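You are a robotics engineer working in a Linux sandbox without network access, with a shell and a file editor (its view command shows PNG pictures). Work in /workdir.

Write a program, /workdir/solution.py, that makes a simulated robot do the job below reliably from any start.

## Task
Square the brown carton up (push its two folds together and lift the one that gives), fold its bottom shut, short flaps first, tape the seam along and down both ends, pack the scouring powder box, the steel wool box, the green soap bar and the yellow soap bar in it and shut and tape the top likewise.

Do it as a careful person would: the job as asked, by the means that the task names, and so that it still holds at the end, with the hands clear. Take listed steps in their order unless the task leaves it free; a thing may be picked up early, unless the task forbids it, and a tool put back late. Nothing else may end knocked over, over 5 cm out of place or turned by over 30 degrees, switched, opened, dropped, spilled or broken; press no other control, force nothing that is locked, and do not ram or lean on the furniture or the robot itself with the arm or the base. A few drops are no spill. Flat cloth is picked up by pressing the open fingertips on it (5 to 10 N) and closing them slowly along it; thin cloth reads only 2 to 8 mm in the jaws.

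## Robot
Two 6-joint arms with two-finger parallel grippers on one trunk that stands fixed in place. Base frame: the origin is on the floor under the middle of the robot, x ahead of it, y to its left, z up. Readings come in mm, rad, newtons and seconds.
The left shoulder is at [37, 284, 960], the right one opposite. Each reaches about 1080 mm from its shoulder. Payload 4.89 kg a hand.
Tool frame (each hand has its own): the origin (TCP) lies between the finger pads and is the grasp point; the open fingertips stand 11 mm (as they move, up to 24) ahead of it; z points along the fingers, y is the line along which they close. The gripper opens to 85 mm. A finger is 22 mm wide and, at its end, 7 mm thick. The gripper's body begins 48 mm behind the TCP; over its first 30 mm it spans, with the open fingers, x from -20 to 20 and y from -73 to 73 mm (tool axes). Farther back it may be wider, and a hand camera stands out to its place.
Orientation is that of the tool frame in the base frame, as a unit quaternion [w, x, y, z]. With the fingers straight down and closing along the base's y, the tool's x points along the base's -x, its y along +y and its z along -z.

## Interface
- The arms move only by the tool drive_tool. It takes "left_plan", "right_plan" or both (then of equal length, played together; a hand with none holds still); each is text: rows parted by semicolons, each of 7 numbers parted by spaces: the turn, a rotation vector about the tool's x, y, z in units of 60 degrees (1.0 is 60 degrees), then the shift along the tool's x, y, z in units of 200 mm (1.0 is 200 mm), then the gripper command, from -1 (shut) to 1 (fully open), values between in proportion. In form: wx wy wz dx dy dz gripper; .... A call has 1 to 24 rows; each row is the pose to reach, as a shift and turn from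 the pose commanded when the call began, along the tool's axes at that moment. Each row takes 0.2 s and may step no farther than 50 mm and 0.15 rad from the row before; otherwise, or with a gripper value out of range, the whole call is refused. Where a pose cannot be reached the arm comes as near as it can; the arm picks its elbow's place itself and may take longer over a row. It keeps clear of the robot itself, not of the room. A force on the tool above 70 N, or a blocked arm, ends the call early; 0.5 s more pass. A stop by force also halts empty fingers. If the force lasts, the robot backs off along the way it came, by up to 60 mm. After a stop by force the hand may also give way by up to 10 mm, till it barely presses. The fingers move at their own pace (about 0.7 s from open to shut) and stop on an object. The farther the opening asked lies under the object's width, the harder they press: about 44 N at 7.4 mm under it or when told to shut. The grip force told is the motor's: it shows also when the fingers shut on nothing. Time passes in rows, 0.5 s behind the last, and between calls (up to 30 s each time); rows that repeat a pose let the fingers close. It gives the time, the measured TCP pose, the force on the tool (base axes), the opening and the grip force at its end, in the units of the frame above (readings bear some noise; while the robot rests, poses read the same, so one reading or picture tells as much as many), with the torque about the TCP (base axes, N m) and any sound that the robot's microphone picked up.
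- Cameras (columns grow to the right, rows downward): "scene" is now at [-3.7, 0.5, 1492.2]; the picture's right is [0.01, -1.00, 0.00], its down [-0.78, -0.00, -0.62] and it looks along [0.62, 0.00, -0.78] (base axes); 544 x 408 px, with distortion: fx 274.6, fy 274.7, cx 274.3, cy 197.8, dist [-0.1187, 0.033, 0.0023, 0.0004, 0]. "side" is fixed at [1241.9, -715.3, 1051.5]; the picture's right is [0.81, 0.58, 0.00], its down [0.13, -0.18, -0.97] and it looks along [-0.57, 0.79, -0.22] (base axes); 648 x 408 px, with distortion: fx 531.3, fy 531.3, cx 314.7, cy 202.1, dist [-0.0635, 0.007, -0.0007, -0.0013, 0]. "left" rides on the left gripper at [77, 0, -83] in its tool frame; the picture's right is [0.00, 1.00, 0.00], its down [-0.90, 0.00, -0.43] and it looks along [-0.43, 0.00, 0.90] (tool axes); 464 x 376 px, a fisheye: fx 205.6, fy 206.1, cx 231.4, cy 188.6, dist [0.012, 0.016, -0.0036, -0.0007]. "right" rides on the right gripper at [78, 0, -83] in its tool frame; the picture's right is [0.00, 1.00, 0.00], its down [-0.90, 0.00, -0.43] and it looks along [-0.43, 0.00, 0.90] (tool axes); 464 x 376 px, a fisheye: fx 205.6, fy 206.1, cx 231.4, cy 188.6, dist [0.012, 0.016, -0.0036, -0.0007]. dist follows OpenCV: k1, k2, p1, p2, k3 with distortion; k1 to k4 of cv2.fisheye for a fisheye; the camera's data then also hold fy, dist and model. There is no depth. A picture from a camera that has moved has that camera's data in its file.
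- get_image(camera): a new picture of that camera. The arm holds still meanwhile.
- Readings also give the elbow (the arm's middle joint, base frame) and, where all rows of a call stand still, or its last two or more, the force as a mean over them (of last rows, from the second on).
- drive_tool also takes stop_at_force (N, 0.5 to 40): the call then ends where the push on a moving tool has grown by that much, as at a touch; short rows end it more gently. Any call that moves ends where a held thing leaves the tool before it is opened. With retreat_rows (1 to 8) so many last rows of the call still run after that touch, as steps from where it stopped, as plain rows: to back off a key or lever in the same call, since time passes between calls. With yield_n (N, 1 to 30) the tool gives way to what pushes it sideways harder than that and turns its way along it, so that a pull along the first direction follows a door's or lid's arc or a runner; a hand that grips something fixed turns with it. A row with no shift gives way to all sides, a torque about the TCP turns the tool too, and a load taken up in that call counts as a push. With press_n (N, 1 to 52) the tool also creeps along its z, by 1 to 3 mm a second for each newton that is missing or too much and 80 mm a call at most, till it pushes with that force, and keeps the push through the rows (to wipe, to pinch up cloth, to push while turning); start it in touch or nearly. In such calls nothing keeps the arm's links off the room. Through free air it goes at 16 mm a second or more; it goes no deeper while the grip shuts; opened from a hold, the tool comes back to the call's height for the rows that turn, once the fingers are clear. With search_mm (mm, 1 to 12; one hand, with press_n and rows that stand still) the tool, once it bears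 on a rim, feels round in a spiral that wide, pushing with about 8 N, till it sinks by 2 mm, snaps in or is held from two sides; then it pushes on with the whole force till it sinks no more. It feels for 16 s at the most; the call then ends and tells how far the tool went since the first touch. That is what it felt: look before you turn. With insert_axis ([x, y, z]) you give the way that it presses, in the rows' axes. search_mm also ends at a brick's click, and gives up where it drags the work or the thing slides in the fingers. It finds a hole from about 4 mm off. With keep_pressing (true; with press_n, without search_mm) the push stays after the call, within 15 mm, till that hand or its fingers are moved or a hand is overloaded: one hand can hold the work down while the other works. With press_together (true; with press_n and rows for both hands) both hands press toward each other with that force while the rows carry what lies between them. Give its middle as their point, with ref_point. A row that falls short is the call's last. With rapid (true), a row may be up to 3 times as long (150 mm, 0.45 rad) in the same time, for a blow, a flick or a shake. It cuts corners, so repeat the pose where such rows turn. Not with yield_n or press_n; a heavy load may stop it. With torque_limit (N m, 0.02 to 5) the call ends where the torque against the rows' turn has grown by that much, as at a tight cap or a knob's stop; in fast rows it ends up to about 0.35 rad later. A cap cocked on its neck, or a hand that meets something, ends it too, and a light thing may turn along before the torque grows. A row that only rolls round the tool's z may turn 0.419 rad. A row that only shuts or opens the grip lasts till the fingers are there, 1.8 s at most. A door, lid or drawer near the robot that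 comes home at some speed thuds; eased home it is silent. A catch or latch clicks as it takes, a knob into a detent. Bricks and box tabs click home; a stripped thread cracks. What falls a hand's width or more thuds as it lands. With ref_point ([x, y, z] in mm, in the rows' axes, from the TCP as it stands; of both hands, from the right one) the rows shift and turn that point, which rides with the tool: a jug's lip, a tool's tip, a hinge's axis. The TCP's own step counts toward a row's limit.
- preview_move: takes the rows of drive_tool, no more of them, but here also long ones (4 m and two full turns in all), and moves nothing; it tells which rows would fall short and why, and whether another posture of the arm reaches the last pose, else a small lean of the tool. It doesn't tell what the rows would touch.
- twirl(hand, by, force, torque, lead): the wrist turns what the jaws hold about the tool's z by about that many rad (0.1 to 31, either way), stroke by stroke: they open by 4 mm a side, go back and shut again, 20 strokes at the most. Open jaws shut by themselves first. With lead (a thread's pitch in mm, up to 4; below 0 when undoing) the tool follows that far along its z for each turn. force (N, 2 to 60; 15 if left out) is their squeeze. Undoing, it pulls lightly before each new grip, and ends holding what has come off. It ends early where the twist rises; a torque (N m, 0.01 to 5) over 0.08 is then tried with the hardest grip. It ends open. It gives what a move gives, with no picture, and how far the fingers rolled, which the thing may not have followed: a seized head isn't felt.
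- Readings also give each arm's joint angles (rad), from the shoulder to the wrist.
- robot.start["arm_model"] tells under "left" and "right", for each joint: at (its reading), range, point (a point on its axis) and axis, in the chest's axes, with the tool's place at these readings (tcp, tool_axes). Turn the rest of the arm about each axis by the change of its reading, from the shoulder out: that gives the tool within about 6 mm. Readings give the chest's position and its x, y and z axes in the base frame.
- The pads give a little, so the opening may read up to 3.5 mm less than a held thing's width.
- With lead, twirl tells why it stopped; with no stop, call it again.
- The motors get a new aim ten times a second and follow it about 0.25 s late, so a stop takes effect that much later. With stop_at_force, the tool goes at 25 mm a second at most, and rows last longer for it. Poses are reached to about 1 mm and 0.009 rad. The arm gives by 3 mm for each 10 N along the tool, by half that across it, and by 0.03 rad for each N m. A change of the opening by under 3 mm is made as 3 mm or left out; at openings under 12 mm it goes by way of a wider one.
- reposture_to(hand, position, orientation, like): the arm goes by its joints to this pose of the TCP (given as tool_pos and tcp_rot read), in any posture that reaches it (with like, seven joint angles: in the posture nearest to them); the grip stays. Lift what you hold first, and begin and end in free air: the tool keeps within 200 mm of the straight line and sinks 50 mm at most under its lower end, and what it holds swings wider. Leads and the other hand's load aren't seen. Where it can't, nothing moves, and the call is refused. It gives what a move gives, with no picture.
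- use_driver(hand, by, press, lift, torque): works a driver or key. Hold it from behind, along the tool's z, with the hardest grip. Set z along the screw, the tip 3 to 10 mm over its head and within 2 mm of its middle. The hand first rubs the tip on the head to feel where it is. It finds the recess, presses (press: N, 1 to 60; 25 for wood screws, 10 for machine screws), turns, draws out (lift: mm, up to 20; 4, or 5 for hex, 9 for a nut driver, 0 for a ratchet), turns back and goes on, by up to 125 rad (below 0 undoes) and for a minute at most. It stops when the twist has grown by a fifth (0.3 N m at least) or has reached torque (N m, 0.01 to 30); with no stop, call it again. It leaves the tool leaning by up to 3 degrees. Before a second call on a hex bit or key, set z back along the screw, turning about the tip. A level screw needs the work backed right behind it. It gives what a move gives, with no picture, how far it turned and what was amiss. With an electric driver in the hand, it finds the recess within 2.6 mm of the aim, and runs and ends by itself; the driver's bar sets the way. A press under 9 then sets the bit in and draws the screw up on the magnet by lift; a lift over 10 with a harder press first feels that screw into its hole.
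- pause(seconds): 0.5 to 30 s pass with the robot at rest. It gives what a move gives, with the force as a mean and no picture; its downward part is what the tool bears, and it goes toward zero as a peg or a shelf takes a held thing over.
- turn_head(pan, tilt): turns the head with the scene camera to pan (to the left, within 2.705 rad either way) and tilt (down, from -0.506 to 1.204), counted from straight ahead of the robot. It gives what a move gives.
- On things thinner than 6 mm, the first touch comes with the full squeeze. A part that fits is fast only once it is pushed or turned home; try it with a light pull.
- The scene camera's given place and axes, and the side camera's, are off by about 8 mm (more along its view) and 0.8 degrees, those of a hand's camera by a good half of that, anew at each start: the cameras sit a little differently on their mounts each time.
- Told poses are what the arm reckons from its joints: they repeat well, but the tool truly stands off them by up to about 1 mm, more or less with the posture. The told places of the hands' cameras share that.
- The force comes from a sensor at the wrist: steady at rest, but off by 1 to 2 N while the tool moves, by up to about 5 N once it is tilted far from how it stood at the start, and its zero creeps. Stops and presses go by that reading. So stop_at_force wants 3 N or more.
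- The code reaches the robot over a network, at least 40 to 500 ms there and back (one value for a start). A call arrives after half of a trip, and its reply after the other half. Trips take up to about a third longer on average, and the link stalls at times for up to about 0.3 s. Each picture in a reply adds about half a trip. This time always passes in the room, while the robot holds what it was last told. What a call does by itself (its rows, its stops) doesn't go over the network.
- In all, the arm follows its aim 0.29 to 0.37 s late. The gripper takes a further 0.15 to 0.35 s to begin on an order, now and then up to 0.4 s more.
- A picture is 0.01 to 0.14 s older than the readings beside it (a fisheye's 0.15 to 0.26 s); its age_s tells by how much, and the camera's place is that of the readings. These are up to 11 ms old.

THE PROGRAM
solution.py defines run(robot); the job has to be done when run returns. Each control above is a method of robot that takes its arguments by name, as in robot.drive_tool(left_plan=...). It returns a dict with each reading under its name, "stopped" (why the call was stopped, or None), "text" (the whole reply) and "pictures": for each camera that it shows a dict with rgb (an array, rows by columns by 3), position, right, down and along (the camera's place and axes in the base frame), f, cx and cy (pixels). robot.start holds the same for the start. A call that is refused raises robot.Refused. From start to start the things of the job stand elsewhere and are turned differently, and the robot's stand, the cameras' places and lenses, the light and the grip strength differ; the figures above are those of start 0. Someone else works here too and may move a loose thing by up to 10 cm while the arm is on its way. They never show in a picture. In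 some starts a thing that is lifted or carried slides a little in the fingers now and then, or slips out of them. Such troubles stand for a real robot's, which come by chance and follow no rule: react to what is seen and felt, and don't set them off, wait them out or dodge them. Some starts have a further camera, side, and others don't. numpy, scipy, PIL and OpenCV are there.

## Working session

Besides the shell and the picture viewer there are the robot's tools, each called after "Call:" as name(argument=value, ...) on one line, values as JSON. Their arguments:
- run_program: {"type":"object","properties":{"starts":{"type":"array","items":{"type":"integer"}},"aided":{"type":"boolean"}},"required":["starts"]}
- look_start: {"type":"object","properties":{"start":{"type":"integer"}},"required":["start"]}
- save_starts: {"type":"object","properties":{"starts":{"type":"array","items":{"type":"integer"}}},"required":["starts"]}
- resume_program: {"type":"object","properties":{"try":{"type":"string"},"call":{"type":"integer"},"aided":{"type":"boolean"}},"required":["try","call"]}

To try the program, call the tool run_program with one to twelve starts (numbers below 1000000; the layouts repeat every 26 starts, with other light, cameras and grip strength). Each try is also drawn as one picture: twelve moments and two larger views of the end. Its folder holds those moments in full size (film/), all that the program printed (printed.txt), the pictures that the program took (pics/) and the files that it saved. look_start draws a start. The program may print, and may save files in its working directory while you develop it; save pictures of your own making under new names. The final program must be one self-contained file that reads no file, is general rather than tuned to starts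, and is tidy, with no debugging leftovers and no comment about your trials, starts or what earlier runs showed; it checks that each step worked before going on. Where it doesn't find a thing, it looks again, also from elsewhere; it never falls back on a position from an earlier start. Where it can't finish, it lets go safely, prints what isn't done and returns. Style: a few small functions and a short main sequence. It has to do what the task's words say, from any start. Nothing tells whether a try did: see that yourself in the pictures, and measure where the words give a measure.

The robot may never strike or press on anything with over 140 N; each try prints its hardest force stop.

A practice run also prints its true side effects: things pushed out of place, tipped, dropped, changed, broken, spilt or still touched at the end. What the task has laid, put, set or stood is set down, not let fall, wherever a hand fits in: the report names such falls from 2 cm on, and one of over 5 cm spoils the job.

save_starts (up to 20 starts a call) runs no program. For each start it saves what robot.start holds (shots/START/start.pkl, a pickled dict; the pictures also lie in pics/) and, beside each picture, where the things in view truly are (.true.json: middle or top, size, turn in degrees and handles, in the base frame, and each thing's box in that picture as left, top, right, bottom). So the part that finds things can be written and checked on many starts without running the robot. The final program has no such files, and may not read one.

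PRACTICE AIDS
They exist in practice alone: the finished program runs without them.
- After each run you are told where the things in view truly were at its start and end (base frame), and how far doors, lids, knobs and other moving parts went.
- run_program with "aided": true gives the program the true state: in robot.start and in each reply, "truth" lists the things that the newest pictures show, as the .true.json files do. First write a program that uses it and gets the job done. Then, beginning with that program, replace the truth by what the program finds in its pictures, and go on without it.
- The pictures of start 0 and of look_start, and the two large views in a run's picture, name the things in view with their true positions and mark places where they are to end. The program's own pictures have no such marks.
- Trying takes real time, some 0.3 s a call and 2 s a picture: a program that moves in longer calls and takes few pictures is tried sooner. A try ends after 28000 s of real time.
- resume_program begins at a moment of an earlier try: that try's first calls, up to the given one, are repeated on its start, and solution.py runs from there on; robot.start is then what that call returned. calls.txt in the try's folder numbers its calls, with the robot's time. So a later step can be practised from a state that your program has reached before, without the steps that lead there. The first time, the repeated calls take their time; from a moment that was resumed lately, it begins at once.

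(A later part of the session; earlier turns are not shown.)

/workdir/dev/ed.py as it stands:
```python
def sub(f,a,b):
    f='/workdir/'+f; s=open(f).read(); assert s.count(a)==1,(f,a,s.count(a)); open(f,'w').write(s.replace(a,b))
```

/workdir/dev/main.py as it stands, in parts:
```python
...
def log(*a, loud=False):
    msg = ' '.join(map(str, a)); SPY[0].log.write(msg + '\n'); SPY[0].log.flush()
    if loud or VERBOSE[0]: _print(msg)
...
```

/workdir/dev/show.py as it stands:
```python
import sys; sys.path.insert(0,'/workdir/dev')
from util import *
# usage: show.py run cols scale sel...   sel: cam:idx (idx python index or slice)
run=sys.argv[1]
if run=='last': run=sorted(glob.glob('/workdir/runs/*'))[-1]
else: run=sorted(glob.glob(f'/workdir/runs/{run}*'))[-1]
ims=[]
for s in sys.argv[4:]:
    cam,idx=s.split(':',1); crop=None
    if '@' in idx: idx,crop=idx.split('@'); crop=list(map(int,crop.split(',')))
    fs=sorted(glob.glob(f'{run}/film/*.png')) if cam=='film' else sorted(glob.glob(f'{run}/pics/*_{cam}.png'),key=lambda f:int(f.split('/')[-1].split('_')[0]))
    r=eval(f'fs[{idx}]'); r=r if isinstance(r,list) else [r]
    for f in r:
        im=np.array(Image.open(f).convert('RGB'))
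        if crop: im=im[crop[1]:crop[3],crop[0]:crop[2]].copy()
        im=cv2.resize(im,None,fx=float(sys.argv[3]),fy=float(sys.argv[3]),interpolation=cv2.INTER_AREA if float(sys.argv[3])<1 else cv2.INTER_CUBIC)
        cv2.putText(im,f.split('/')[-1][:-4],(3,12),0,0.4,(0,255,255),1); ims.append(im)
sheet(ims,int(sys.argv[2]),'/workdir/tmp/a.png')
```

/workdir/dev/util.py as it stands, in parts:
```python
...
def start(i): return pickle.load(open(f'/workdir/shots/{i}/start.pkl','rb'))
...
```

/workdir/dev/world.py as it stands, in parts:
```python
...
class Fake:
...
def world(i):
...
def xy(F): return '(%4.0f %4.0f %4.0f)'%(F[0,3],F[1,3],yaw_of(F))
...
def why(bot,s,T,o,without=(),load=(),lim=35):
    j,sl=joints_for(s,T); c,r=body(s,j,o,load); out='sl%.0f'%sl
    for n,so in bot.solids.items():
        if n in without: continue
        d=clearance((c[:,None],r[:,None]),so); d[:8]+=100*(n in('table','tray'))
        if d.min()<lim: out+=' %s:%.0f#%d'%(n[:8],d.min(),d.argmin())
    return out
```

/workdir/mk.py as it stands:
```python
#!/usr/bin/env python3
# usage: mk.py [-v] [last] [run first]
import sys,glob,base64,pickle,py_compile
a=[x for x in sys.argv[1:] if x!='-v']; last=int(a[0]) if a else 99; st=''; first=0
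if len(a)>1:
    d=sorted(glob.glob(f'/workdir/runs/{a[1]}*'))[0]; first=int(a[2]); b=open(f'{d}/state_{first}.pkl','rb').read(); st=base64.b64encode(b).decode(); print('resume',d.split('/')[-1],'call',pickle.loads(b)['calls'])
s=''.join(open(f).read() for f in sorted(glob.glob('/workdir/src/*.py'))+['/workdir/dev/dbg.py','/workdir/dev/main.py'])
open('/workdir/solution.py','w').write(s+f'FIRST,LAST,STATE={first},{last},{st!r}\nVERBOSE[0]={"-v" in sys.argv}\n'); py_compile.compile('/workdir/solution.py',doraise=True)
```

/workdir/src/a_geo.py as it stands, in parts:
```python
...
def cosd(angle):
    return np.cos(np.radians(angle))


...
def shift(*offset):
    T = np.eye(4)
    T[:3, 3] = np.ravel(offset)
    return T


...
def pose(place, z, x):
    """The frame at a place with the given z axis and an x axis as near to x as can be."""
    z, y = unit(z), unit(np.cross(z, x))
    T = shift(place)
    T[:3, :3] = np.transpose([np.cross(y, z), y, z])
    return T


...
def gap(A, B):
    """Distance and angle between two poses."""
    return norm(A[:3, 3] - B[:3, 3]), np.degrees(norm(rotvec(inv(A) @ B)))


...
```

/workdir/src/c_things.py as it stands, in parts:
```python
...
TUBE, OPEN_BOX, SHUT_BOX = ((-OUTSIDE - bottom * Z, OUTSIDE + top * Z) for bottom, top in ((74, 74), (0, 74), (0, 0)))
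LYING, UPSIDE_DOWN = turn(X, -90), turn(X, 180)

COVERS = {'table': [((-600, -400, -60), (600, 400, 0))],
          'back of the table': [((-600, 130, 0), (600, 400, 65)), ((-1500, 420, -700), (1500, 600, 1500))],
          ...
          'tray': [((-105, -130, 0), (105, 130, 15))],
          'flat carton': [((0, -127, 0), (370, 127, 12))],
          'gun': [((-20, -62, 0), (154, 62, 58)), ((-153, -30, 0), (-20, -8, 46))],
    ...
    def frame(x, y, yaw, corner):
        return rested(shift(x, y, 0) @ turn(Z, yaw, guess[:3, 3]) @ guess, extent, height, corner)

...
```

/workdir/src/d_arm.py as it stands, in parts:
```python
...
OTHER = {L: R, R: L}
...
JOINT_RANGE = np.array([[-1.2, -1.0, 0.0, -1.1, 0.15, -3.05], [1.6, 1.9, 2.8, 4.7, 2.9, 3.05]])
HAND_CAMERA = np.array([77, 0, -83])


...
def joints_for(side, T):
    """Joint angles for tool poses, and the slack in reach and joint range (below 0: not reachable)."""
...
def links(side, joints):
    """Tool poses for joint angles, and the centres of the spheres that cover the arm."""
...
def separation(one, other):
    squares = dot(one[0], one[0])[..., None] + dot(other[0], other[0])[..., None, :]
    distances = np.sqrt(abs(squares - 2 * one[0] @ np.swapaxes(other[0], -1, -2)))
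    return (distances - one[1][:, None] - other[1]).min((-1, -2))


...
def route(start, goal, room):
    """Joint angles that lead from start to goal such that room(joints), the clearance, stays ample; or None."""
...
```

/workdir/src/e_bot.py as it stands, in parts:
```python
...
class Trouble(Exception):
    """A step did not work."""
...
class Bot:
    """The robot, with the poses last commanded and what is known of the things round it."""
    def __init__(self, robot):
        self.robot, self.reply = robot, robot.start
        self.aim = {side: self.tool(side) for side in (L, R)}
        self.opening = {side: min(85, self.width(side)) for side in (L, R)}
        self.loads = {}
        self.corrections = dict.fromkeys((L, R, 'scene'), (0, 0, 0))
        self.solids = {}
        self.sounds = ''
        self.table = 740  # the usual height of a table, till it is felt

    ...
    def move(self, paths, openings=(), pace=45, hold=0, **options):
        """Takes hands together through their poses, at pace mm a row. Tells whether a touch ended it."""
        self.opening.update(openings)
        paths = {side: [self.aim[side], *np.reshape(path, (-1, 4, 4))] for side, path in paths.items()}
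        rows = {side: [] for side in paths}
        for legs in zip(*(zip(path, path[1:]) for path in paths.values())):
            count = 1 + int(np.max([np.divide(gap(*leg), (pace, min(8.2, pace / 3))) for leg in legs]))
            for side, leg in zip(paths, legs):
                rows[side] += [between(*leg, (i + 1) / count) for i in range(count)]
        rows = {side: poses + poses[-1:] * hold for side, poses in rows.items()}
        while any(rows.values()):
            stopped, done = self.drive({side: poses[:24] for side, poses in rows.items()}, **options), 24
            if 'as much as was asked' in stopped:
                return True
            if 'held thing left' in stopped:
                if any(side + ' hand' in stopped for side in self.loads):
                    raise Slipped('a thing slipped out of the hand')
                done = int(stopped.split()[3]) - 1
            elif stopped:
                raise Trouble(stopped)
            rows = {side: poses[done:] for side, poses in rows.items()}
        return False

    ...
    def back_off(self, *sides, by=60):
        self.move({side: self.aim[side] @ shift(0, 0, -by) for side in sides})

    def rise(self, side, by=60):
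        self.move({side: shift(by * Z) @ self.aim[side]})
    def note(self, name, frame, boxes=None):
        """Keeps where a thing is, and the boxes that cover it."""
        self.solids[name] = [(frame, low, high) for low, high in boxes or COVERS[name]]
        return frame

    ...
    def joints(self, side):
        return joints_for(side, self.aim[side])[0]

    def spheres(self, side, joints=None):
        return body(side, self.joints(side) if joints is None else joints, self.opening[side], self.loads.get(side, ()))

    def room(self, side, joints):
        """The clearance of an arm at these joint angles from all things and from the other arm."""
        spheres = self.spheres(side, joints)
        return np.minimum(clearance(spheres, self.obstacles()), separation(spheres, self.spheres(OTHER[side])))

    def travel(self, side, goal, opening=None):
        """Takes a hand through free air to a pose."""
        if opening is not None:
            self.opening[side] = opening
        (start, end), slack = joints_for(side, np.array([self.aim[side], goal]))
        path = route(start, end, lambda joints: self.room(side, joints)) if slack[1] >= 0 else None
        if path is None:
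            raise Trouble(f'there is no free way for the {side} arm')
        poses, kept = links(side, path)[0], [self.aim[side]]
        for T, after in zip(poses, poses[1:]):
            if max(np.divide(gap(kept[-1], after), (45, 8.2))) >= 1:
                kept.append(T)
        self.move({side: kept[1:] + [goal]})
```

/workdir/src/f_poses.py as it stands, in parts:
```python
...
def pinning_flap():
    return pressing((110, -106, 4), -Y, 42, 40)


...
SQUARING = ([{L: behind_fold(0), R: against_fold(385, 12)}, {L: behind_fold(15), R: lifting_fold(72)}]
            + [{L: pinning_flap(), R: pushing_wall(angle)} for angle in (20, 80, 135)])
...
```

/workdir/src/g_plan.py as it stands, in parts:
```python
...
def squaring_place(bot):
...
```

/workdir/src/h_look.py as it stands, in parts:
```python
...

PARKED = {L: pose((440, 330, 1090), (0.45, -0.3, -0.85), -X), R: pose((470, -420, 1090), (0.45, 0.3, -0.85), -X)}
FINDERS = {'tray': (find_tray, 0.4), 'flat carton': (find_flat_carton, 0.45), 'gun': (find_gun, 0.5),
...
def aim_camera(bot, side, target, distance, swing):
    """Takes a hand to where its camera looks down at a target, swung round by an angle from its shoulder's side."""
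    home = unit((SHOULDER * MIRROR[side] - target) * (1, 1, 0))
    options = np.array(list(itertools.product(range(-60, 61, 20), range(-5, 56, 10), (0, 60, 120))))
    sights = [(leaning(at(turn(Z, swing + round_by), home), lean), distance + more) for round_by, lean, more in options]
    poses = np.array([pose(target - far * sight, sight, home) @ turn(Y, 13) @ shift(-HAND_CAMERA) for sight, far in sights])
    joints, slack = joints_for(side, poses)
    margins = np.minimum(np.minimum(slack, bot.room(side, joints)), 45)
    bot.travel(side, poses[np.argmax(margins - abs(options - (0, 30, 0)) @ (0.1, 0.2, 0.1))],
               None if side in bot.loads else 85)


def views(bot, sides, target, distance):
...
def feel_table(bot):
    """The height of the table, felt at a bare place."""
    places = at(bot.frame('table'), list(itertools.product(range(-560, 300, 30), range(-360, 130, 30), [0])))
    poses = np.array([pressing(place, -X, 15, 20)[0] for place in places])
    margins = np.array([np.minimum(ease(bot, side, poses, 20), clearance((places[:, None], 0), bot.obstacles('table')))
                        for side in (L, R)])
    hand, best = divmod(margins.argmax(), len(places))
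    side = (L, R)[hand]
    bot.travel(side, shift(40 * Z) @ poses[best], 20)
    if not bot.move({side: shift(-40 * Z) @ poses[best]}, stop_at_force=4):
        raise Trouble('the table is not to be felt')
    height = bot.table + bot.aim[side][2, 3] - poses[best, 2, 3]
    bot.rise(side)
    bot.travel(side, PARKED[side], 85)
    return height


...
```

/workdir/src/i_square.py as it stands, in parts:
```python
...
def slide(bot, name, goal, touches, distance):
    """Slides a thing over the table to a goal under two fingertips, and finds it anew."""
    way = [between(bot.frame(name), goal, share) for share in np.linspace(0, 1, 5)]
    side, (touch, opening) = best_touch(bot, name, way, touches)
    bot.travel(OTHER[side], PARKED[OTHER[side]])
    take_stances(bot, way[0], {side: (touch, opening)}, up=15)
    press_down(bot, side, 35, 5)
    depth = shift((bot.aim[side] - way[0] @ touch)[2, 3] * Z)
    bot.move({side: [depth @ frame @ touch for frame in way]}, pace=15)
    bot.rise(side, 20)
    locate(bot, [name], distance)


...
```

View /workdir/runs/038_start0/film.png

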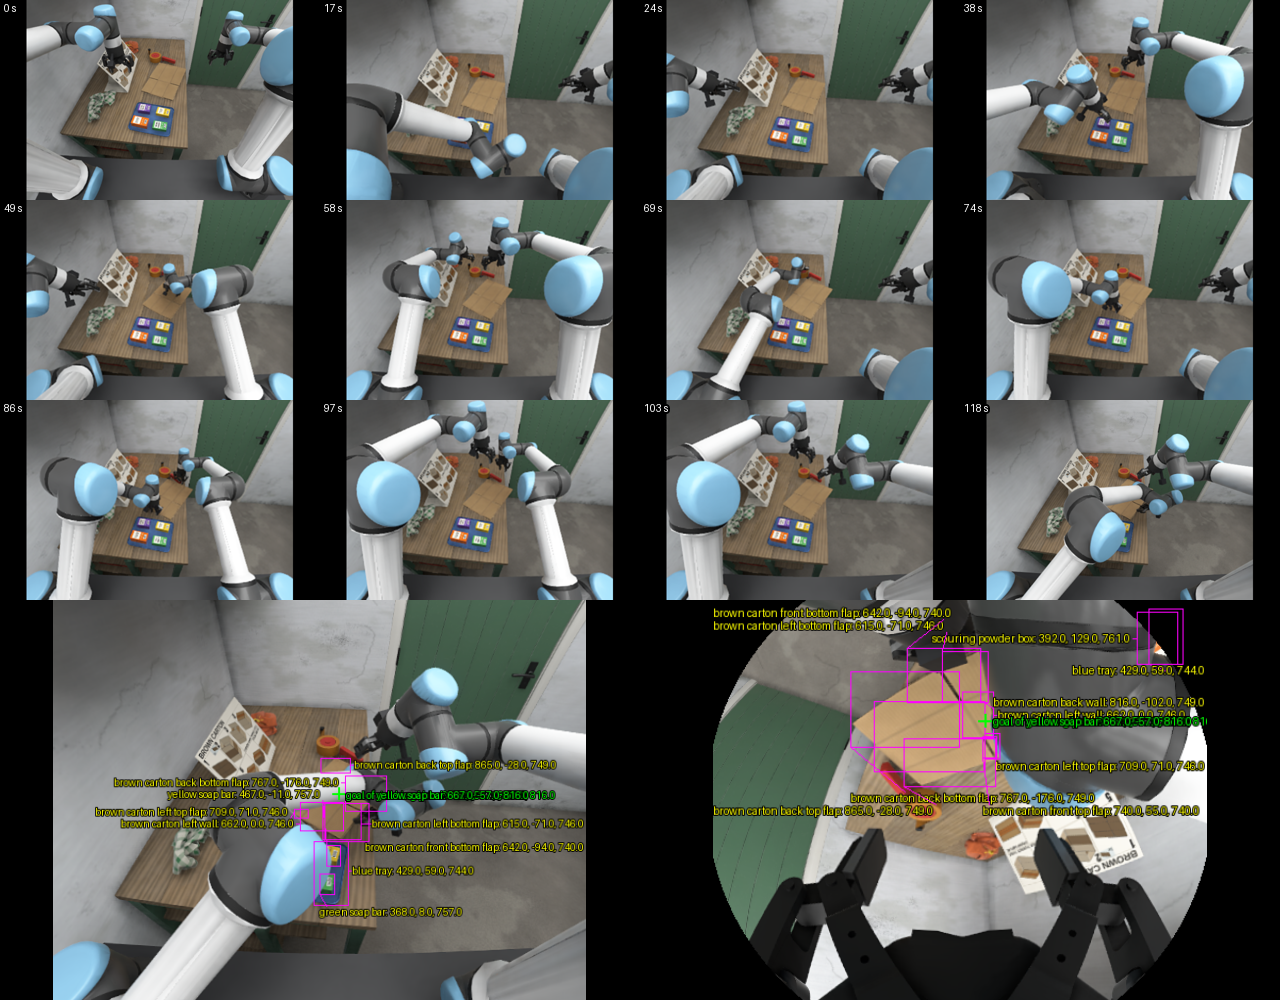

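```bash
cd /workdir && python3 - <<'E'
exec(open('/workdir/dev/ed.py').read())
sub('src/c_things.py',"""COVERS = {'table'""","""COVERS = {'robot': [((-200, -560, 650), (150, 560, 1020)), ((-200, -120, 1020), (60, 120, 1600))],
          'table'""")
sub('src/c_things.py',"""[((0, -127, 0), (370, 127, 12))]""","""[((0, -127, 0), (370, 127, 12)), ((370, -65, 0), (410, 65, 12))]""")
sub('src/e_bot.py',"""        self.solids = {}
""","""        self.idle = {L, R}
        self.solids = {}
        self.note('robot', np.eye(4))
""")
sub('src/e_bot.py',"""        self.opening.update(openings)
""","""        self.opening.update(openings)
        self.idle -= set(paths)
""")
s=open('src/e_bot.py').read(); a=s.index("    def travel(")
open('src/e_bot.py','w').write(s[:a]+'''    def travel(self, side, goal, opening=None):
        """Takes a hand through free air to a pose. An idle arm that is in its way is parked first."""
        other = OTHER[side]
        if opening is not None:
            self.opening[side] = opening
        end, slack = joints_for(side, goal)
        if other in self.idle and separation(self.spheres(side, np.linspace(self.joints(side), end, 9)),
                                             self.spheres(other)).min() < 50:
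            self.idle -= {side}
            self.park(other)
        path = route(self.joints(side), end, lambda joints: self.room(side, joints)) if slack > -1 else None
        if path is None:
            raise Trouble(f'there is no free way for the {side} arm')
        poses, kept = links(side, path)[0], [self.aim[side]]
        for T, after in zip(poses, poses[1:]):
            if max(np.divide(gap(kept[-1], after), (45, 8.2))) >= 1:
                kept.append(T)
        self.move({side: kept[1:] + [goal]})

    def park(self, *sides):
        for side in sides:
            if max(gap(self.aim[side], PARKED[side])) > 5:
                self.travel(side, PARKED[side])


''')
s=open('src/h_look.py').read(); a=s.index("PARKED = "); b=s.index("FINDERS")
line=s[a:b]; open('src/h_look.py','w').write(s[:a]+s[b:])
sub('src/d_arm.py','HAND_CAMERA = np.array([77, 0, -83])\n','HAND_CAMERA = np.array([77, 0, -83])\n'+line)
sub('src/h_look.py',"""               None if side in bot.loads else 85)
""","""               None if side in bot.loads else 85)
    bot.idle.add(side)
""")
sub('src/i_square.py',"""    bot.travel(OTHER[side], PARKED[OTHER[side]])
""","")
sub('src/h_look.py',"""    bot.travel(side, PARKED[side], 85)
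""","""    bot.park(side)
""")
sub('src/e_bot.py',"""for side in sides})
""","""for side in sides})
        self.idle |= set(sides)
""")
E
cat > dev/l.sh <<'E'
#!/bin/bash
# l.sh run [from-pattern] : compact log
f=$(ls -d /workdir/runs/$1* | head -1)/log.txt
awk "/${2:-.}/{p=1} p" $f | grep -v " look " | sed -e 's/  */ /g' -e 's/\[ /[/g' -e 's/stopped in row.*held thing left.*/LEFT/' | cut -c1-${3:-230}
E
chmod +x dev/l.sh; ./mk.py
```

```text
(no output)
```

Call:
run_program(starts=[0], aided=true)

```text
start 0: the program ran to its end; ended at 119 s after 57 calls; force stops 0; side effects: none; picture: runs/039_start0/film.png
truly, at the start (base frame, mm): brown carton middle [721.0, -1.0, 740.0], turned -21.0 degrees; scouring powder box middle [392.0, 129.0, 761.0], turned -12.0 degrees; brown carton inside top [705.0, -42.0, 816.0], turned -21.0 degrees; steel wool box middle [490.0, 111.0, 760.0], turned -8.0 degrees; green soap bar middle [368.0, 8.0, 757.0], turned -9.0 degrees; yellow soap bar middle [467.0, -11.0, 757.0], turned -14.0 degrees; brown carton back bottom flap middle [829.0, -137.0, 749.0], turned to 0.0 degrees (shut 90.0, open 0.0); blue tray middle [429.0, 59.0, 744.0], turned -11.0 degrees; brown carton front bottom flap middle [689.0, -84.0, 740.0], turned to 0.0 degrees (shut 90.0, open 0.0); brown carton right bottom flap middle [863.0, -146.0, 742.0], turned to -0.0 degrees (shut 90.0, open 0.0); brown carton left bottom flap middle [658.0, -67.0, 746.0], turned to 0.0 degrees (shut 90.0, open 0.0); checked towel middle [518.0, 438.0, 763.0], its own corners [[431.0, 485.0, 739.0], [526.0, 427.0, 739.0], [617.0, 388.0, 739.0], [498.0, 525.0, 739.0]], 23% lying open; brown carton left top flap middle [719.0, 91.0, 746.0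], turned to 0.0 degrees (shut 90.0, open 0.0); brown carton left wall middle [688.0, 12.0, 746.0], turned to 2.0 degrees (shut 90.0, open 0.0); brown carton front top flap middle [753.0, 82.0, 740.0], turned to 0.0 degrees (shut 90.0, open 0.0); brown carton back wall middle [861.0, -55.0, 749.0], turned to 178.0 degrees (shut 90.0, open 0.0)
truly, at the end (base frame, mm): brown carton middle [689.0, 39.0, 740.0], turned -52.0 degrees; scouring powder box middle [380.0, 135.0, 761.0], turned -9.0 degrees; brown carton inside top [653.0, 11.0, 816.0], turned -52.0 degrees; steel wool box middle [479.0, 121.0, 760.0], turned -5.0 degrees; green soap bar middle [362.0, 12.0, 757.0], turned -6.0 degrees; yellow soap bar middle [461.0, -2.0, 757.0], turned -11.0 degrees
truly, parts that move: brown carton back bottom flap turns from 90 (shut) to 0 (open) degrees: 0 at the start, 0 to 0.1 on the way, 0.1 at the end; brown carton front bottom flap turns from 90 (shut) to 0 (open) degrees: 0 at the start, -0.1 to 0.1 on the way, 0.1 at the end; brown carton right bottom flap turns from 90 (shut) to 0 (open) degrees: -0 at the start, -0.1 to -0 on the way, -0.1 at the end; brown carton left bottom flap turns from 90 (shut) to 0 (open) degrees: 0 at the start, 0 to 0 on the way, 0 at the end; brown carton left top flap turns from 90 (shut) to 0 (open) degrees: 0 at the start, 0 to 0 on the way, 0 at the end; brown carton left wall turns from 90 (shut) to 0 (open) degrees: 2 at the start, 2 to 2 on the way, 2 at the end; brown carton front top flap turns from 90 (shut) to 0 (open) degrees: 0 at the start, 0 to 0 on the way, 0 at the end; brown carton back wall turns from 90 (shut) to 0 (open) degrees: 178 at the start, 178 to 178 on the way, 178 at the end
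FAILED step 4 square the carton up call 57 stopped in row 6 (left hand): the arm was blocked; the commanded pose is now the measured one self.move({side: kept[1:] + [goal]})
```

```bash
cd /workdir && dev/l.sh 039 "STEP 2"
```

```text
STEP 2 draw the tape gun nearer call 30 t=61
#31 t=64 | r11 [471 -420 1089] F[-0.3 0. 0.4] w85 
#32 t=68 | l14 [966 116 949] F[-0.2 1.5 0.5] w85 
 find gun 0.74 (1048 28 61.8) e(2 2 0.8)
#34 t=70 | l4 [1035 62 829] F[0.6 1. 0.1] w55 
#35 t=72 | l1 [1034 62 813] F[0.4 0.9 0. ] w55 touch 
#36 t=73 | l1 [1034 62 813] F[-1.1 2. 6.9] w56 
#37 t=75 | l5 [984 41 813] F[2.4 2.1 7. ] w56 
#38 t=76 | l1 [983 41 828] F[0.4 1.3 -0.1] w55 
#39 t=77 | l4 [982 119 949] F[0.2 0.5 -0.3] w85 
 find gun 0.68 (999 7 62.2) e(2 4 0.2)
STEP 3 open the carton call 40 t=77
#41 t=80 | l9 [641 124 790] F[-0.5 0.8 0.6] w41 
#42 t=85 | r18 [884 -210 791] F[-0.2 -0.2 0. ] w40 
#43 t=86 | l3 [642 124 767] F[-3.8 3. 16.1] w41 | r3 [883 -210 761] F[0.2 -0.3 0.2] w40 
#44 t=87 | l1 [645 120 767] F[-4.4 4. 14.4] w41 
#45 t=89 | r1 [869 -190 761] F[-0.2 -0.5 -0.4] w40 touch 
#46 t=93 | l- [644 121 769] F[-3.1 3.4 6.3] w40 | r15 [856 -173 773] F[6.7 -8.2 -0.8] w40 
#47 t=96 | l14 [642 124 769] F[-1.6 2.2 14.6] w41 | r14 [801 -96 899] F[-0.6 -1.3 -0.1] w40 
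#48 t=99 | l- [642 124 769] F[-1.7 3.9 15.9] w41 | r7 [873 -196 836] F[0. -0.5 -0.3] w40 
#49 t=100 | l2 [633 136 819] F[-0.2 0.4 -0.4] w40 | r2 [868 -188 895] F[-0.4 -0.5 -0.3] w40 LEFT
#50 t=101 | l1 [632 136 821] F[-0.2 0.8 -0.3] w40 | r1 [867 -188 896] F[-0.1 -0.5 -0.1] w40 
STEP 4 square the carton up call 50 t=101
#51 t=105 | l8 [694 4 1114] F[-0.4 0.3 0.2] w85 
#52 t=108 | l11 [440 330 1090] F[-0.1 1.1 0.7] w85 
#53 t=111 | r14 [605 -120 1070] F[-0.3 -0.2 -0.1] w85 
 carton 0.59 [741.3 -21.4 738.8] corner 0.7 2.0 e [6.3 -1.4 -5.5] 
 carton 0.67 [740.5 -21.5 738.3] corner 0.3 2.0 e [5.5 -1.5 -6. ] 
#56 t=115 | r8 [469 -419 1090] F[-0.7 0.1 0. ] w85 
#57 t=119 | l24 [498 336 1247] F[0.7 2. -0.4] w40 stopped in row 6 (left hand): the arm was blocked; the commanded pose is now the measured 
FAILED step 4 square the carton up call 57 stopped in row 6 (left hand): the arm was blocked; the commanded pose is now the measured one self.move({side: kept[1:] + [goal]})
```

```bash
cd /workdir && dev/l.sh 039 "STEP 1" | head -24 | tail -19; cat > tmp/t.py <<'E'
exec(open('/workdir/dev/world.py').read())
bot=state('039',2)
for n in bot.solids: print(n,xy(bot.frame(n)))
bot=state('039',1)
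for k in range(2):
    F=squaring_place(bot); print(xy(F))
    for b in SQUARING: print('  ',' | '.join(why(bot,s,F@T,o,['flat carton']) for s,(T,o) in b.items()))
    bot=state('039',2)
E
cat >> dev/world.py <<'E'
def state(run,k):
    bot=Bot(Fake(0)); bot.__dict__.update(pickle.load(open(sorted(glob.glob(f'/workdir/runs/{run}*'))[0]+f'/state_{k}.pkl','rb'))); return bot
E
python3 tmp/t.py; python3 dev/show.py 039 3 0.8 film:-1 left:-1 right:-1
```

```text
 find green soap bar 0.50 (369 2 80.6) e(1 -6 -0.4)
 find yellow soap bar 0.43 (466 -19 76.0) e(1 -7 0.0)
#15 t=35 | r11 [723 -65 1042] F[0. -0.5 0. ] w85 
 find flat carton 0.76 (622 39 -21.1) e(4 2 -0.1)
#17 t=40 | r17 [828 -41 778] F[0.5 -0.2 0.1] w85 
#18 t=42 | r1 [827 -41 761] F[0.1 -0.2 0.7] w85 touch 
#19 t=42 | r1 [827 -41 760] F[-2.4 -1.1 8.9] w86 
#20 t=45 | r9 [779 -69 760] F[3.2 -0.3 6.9] w86 
#21 t=46 | r1 [778 -70 775] F[-0.2 -0.4 -0.4] w85 
#22 t=49 | r13 [727 -64 1041] F[-0.1 -0.3 -0.1] w85 
 find flat carton 0.74 (641 100 -49.2) e(1 0 -0.2)
#24 t=53 | r14 [787 -68 779] F[-0.3 0.6 -0.3] w85 
#25 t=55 | r1 [787 -68 763] F[0.1 0.6 1. ] w85 touch 
#26 t=55 | r1 [787 -68 762] F[-2.1 -1. 9. ] w86 
#27 t=57 | r5 [781 -73 762] F[2.4 2.5 6.7] w86 
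#28 t=58 | r1 [779 -73 778] F[0.1 0.3 -0.3] w85 
#29 t=61 | r13 [694 -76 1041] F[0. 0. -0.3] w85 
 find flat carton 0.73 (652 108 -54.0) e(3 3 -1.0)
STEP 2 draw the tape gun nearer call 30 t=61
robot (   0    0    0)
table ( 866  196   -5)
back of the table ( 866  196   -5)
leaflet ( 843  240   -3)
tray ( 429   59  169)
flat carton ( 652  108  -54)
gun (1034   24   64)
scouring powder box ( 395  128   77)
steel wool box ( 492  109   81)
green soap bar ( 369    2   81)
yellow soap bar ( 466  -19   76)
( 651  111  -56)
   sl222 | sl85
   sl184 | sl121
   sl124 robot:23#21 table:12#16 tray:12#16 | sl90
   sl124 robot:23#21 table:12#16 tray:12#16 | sl101
   sl124 robot:23#21 table:12#16 tray:12#16 | sl124
( 652  110  -55)
   sl223 | sl83
   sl185 | sl120
   sl124 robot:23#21 table:12#16 tray:12#16 | sl88
   sl124 robot:23#21 table:12#16 tray:12#16 | sl100
   sl124 robot:23#21 table:12#16 tray:12#16 | sl123
```

View /workdir/tmp/a.png

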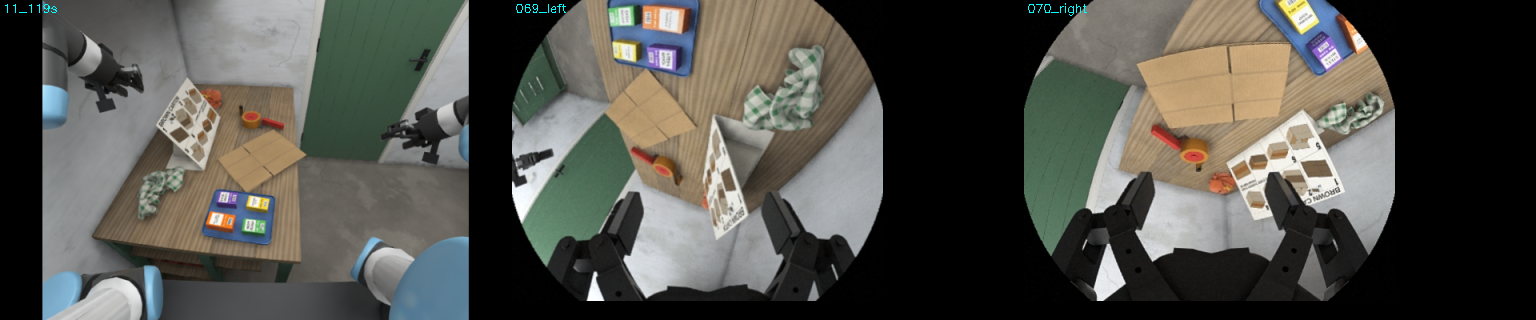

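```bash
cd /workdir && cat > tmp/t.py <<'E'
exec(open('/workdir/dev/world.py').read())
bot=state('039',4); bot.aim=dict(PARKED); bot.opening={L:40,R:85}
_,a,r,T=pickle.load(open(sorted(glob.glob('runs/039_start0/carton_*'))[-1],'rb'))
bot.note('carton',r[1],[TUBE]); corner=r[2]
frame = shift((bot.table - bot.frame('carton')[2, 3]) * Z) @ bot.frame('carton') @ inv(LYING) @ shift((-110 - 77 * cosd(corner)) * X)
g=shift(8*Z)@frame@pinning_flap()[0]@shift(-40*Z)
print(why(bot,L,g,40),why(bot,L,PARKED[L],40,lim=100))
p=route(bot.joints(L),joints_for(L,g)[0],lambda j:bot.room(L,j))
for q in p[::8]: T=links(L,q)[0]; print(q,T[:3,3].round(),why(bot,L,T,40,lim=80))
E
python3 tmp/t.py; tail -3 runs/039_start0/calls.txt
```

```text
sl121 robot:16#20 carton:0#2 sl72 robot:-13#19
[-0.44 -0.62  2.29  2.    1.1  -0.28] [ 442.  331. 1094.] sl73 robot:-11#19
[-0.39 -0.59  2.22  2.03  1.18 -0.2 ] [ 455.  335. 1125.] sl80 robot:1#19
[-0.33 -0.57  2.14  2.06  1.25 -0.13] [ 468.  338. 1159.] sl86 robot:14#19
[-0.27 -0.54  2.07  2.1   1.33 -0.05] [ 481.  339. 1195.] sl90 robot:26#19
[-0.22 -0.51  2.    2.13  1.4   0.02] [ 493.  338. 1233.] sl94 robot:38#19
[-0.17 -0.49  1.93  2.16  1.48  0.1 ] [ 503.  336. 1270.] sl97 robot:49#19
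[-0.14 -0.46  1.9   2.17  1.52  0.16] [ 511.  335. 1280.] sl104 robot:55#19
[-0.11 -0.44  1.87  2.19  1.56  0.22] [ 519.  334. 1290.] sl111 robot:61#19
[-0.08 -0.41  1.84  2.2   1.61  0.29] [ 526.  333. 1301.] sl117 robot:67#19
[-0.05 -0.39  1.81  2.21  1.65  0.35] [ 534.  331. 1311.] sl122 robot:72#19
[-0.01 -0.34  1.78  2.23  1.71  0.43] [ 549.  323. 1312.] sl132 robot:79#19
[ 0.15 -0.1   1.74  2.28  1.83  0.63] [ 611.  262. 1231.] sl180
[0.31 0.13 1.69 2.34 1.95 0.83] [ 648.  182. 1135.] sl190 robot:70#19
[0.48 0.37 1.65 2.39 2.07 1.03] [ 654.   94. 1026.] sl166 robot:48#19
[0.64 0.6  1.6  2.44 2.19 1.23] [626.  10. 909.] sl142 robot:37#20 carton:69#0
55 111.4 s get_image
56 115.1 s drive_tool
57 118.8 s drive_tool
```

```bash
cd /workdir && cat > solution.py <<'E'
def run(robot):
    print(robot.start['text'])
    for pan, tilt in ((0.6, 0), (1.5, 0.1), (2.4, 0.2)):
        robot.turn_head(pan=pan, tilt=tilt); robot.get_image(camera='scene')
    robot.get_image(camera='side')
E
```

```text
(no output)
```

Call:
resume_program(try="039_start0", call=57)

```text
start 0: the program ran to its end; ended at 124 s after 7 calls; force stops 0; side effects: none; picture: runs/040_start0/film.png
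truly, at the start (base frame, mm): brown carton middle [721.0, -1.0, 740.0], turned -21.0 degrees; scouring powder box middle [392.0, 129.0, 761.0], turned -12.0 degrees; brown carton inside top [705.0, -42.0, 816.0], turned -21.0 degrees; steel wool box middle [490.0, 111.0, 760.0], turned -8.0 degrees; green soap bar middle [368.0, 8.0, 757.0], turned -9.0 degrees; yellow soap bar middle [467.0, -11.0, 757.0], turned -14.0 degrees; brown carton back bottom flap middle [829.0, -137.0, 749.0], turned to 0.0 degrees (shut 90.0, open 0.0); blue tray middle [429.0, 59.0, 744.0], turned -11.0 degrees; brown carton front bottom flap middle [689.0, -84.0, 740.0], turned to 0.0 degrees (shut 90.0, open 0.0); brown carton right bottom flap middle [863.0, -146.0, 742.0], turned to -0.0 degrees (shut 90.0, open 0.0); brown carton left bottom flap middle [658.0, -67.0, 746.0], turned to 0.0 degrees (shut 90.0, open 0.0); checked towel middle [518.0, 438.0, 763.0], its own corners [[431.0, 485.0, 739.0], [526.0, 427.0, 739.0], [617.0, 388.0, 739.0], [498.0, 525.0, 739.0]], 23% lying open; brown carton left top flap middle [719.0, 91.0, 746.0], turned to 0.0 degrees (shut 90.0, open 0.0); brown carton left wall middle [688.0, 12.0, 746.0], turned to 2.0 degrees (shut 90.0, open 0.0); brown carton front top flap middle [753.0, 82.0, 740.0], turned to 0.0 degrees (shut 90.0, open 0.0); brown carton back wall middle [861.0, -55.0, 749.0], turned to 178.0 degrees (shut 90.0, open 0.0)
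truly, at the end (base frame, mm): brown carton middle [689.0, 39.0, 740.0], turned -52.0 degrees; scouring powder box middle [380.0, 135.0, 761.0], turned -9.0 degrees; brown carton inside top [653.0, 11.0, 816.0], turned -52.0 degrees; steel wool box middle [479.0, 121.0, 760.0], turned -5.0 degrees; green soap bar middle [362.0, 12.0, 757.0], turned -6.0 degrees; yellow soap bar middle [461.0, -2.0, 757.0], turned -11.0 degrees
truly, parts that move: brown carton back bottom flap turns from 90 (shut) to 0 (open) degrees: 0 at the start, 0 to 0.1 on the way, 0.1 at the end; brown carton front bottom flap turns from 90 (shut) to 0 (open) degrees: 0 at the start, -0.1 to 0.1 on the way, 0.1 at the end; brown carton right bottom flap turns from 90 (shut) to 0 (open) degrees: -0 at the start, -0.1 to -0 on the way, -0.1 at the end; brown carton left bottom flap turns from 90 (shut) to 0 (open) degrees: 0 at the start, 0 to 0 on the way, 0 at the end; brown carton left top flap turns from 90 (shut) to 0 (open) degrees: 0 at the start, 0 to 0 on the way, 0 at the end; brown carton left wall turns from 90 (shut) to 0 (open) degrees: 2 at the start, 2 to 2 on the way, 2 at the end; brown carton front top flap turns from 90 (shut) to 0 (open) degrees: 0 at the start, 0 to 0 on the way, 0 at the end; brown carton back wall turns from 90 (shut) to 0 (open) degrees: 178 at the start, 178 to 178 on the way, 178 at the end
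time: 118.8
left_tool_pos: [498.0, 336.4, 1246.5]
left_tcp_rot: [0.331, -0.098, 0.938, -0.043]
left_wrist_force: [0.7, 2.0, -0.4]
left_moment: [-0.2, -0.02, -0.18]
left_gripper_width: 40.3
left_gripper_force: 0.2
left_joint angles: [-0.197, -0.499, 0.0, 1.969, 2.136, 1.433, 0.061]
left_elbow: [-137.9, 373.1, 1332.9]
right_tool_pos: [469.4, -418.9, 1090.5]
right_tcp_rot: [0.226, 0.038, 0.959, 0.164]
right_wrist_force: [-0.3, -0.1, 0.2]
right_moment: [-0.01, 0.0, -0.03]
right_gripper_width: 84.8
right_gripper_force: 0.0
right_joint angles: [-0.679, -0.508, 0.0, 2.22, 1.897, 1.033, -0.55]
right_elbow: [-96.9, -284.9, 1331.0]
left joints allow a turn about the tool's z of: [2.967, -2.967]
the left wrist leant on something, up to 72 N
chest position: [-0.2, -0.3, 960.0]
chest axes: [[1.0, 0.0, 0.0001], [0.0, 1.0, 0.0001], [-0.0001, -0.0001, 1.0]]
head pan, tilt: [0.002, 0.799]
stops so far: 1
stopped in row 6 (left hand): the arm was blocked; the commanded pose is now the measured one
```

```bash
cd /workdir && python3 dev/show.py 040 3 0.9 scene:-3:
```

```text
(no output)
```

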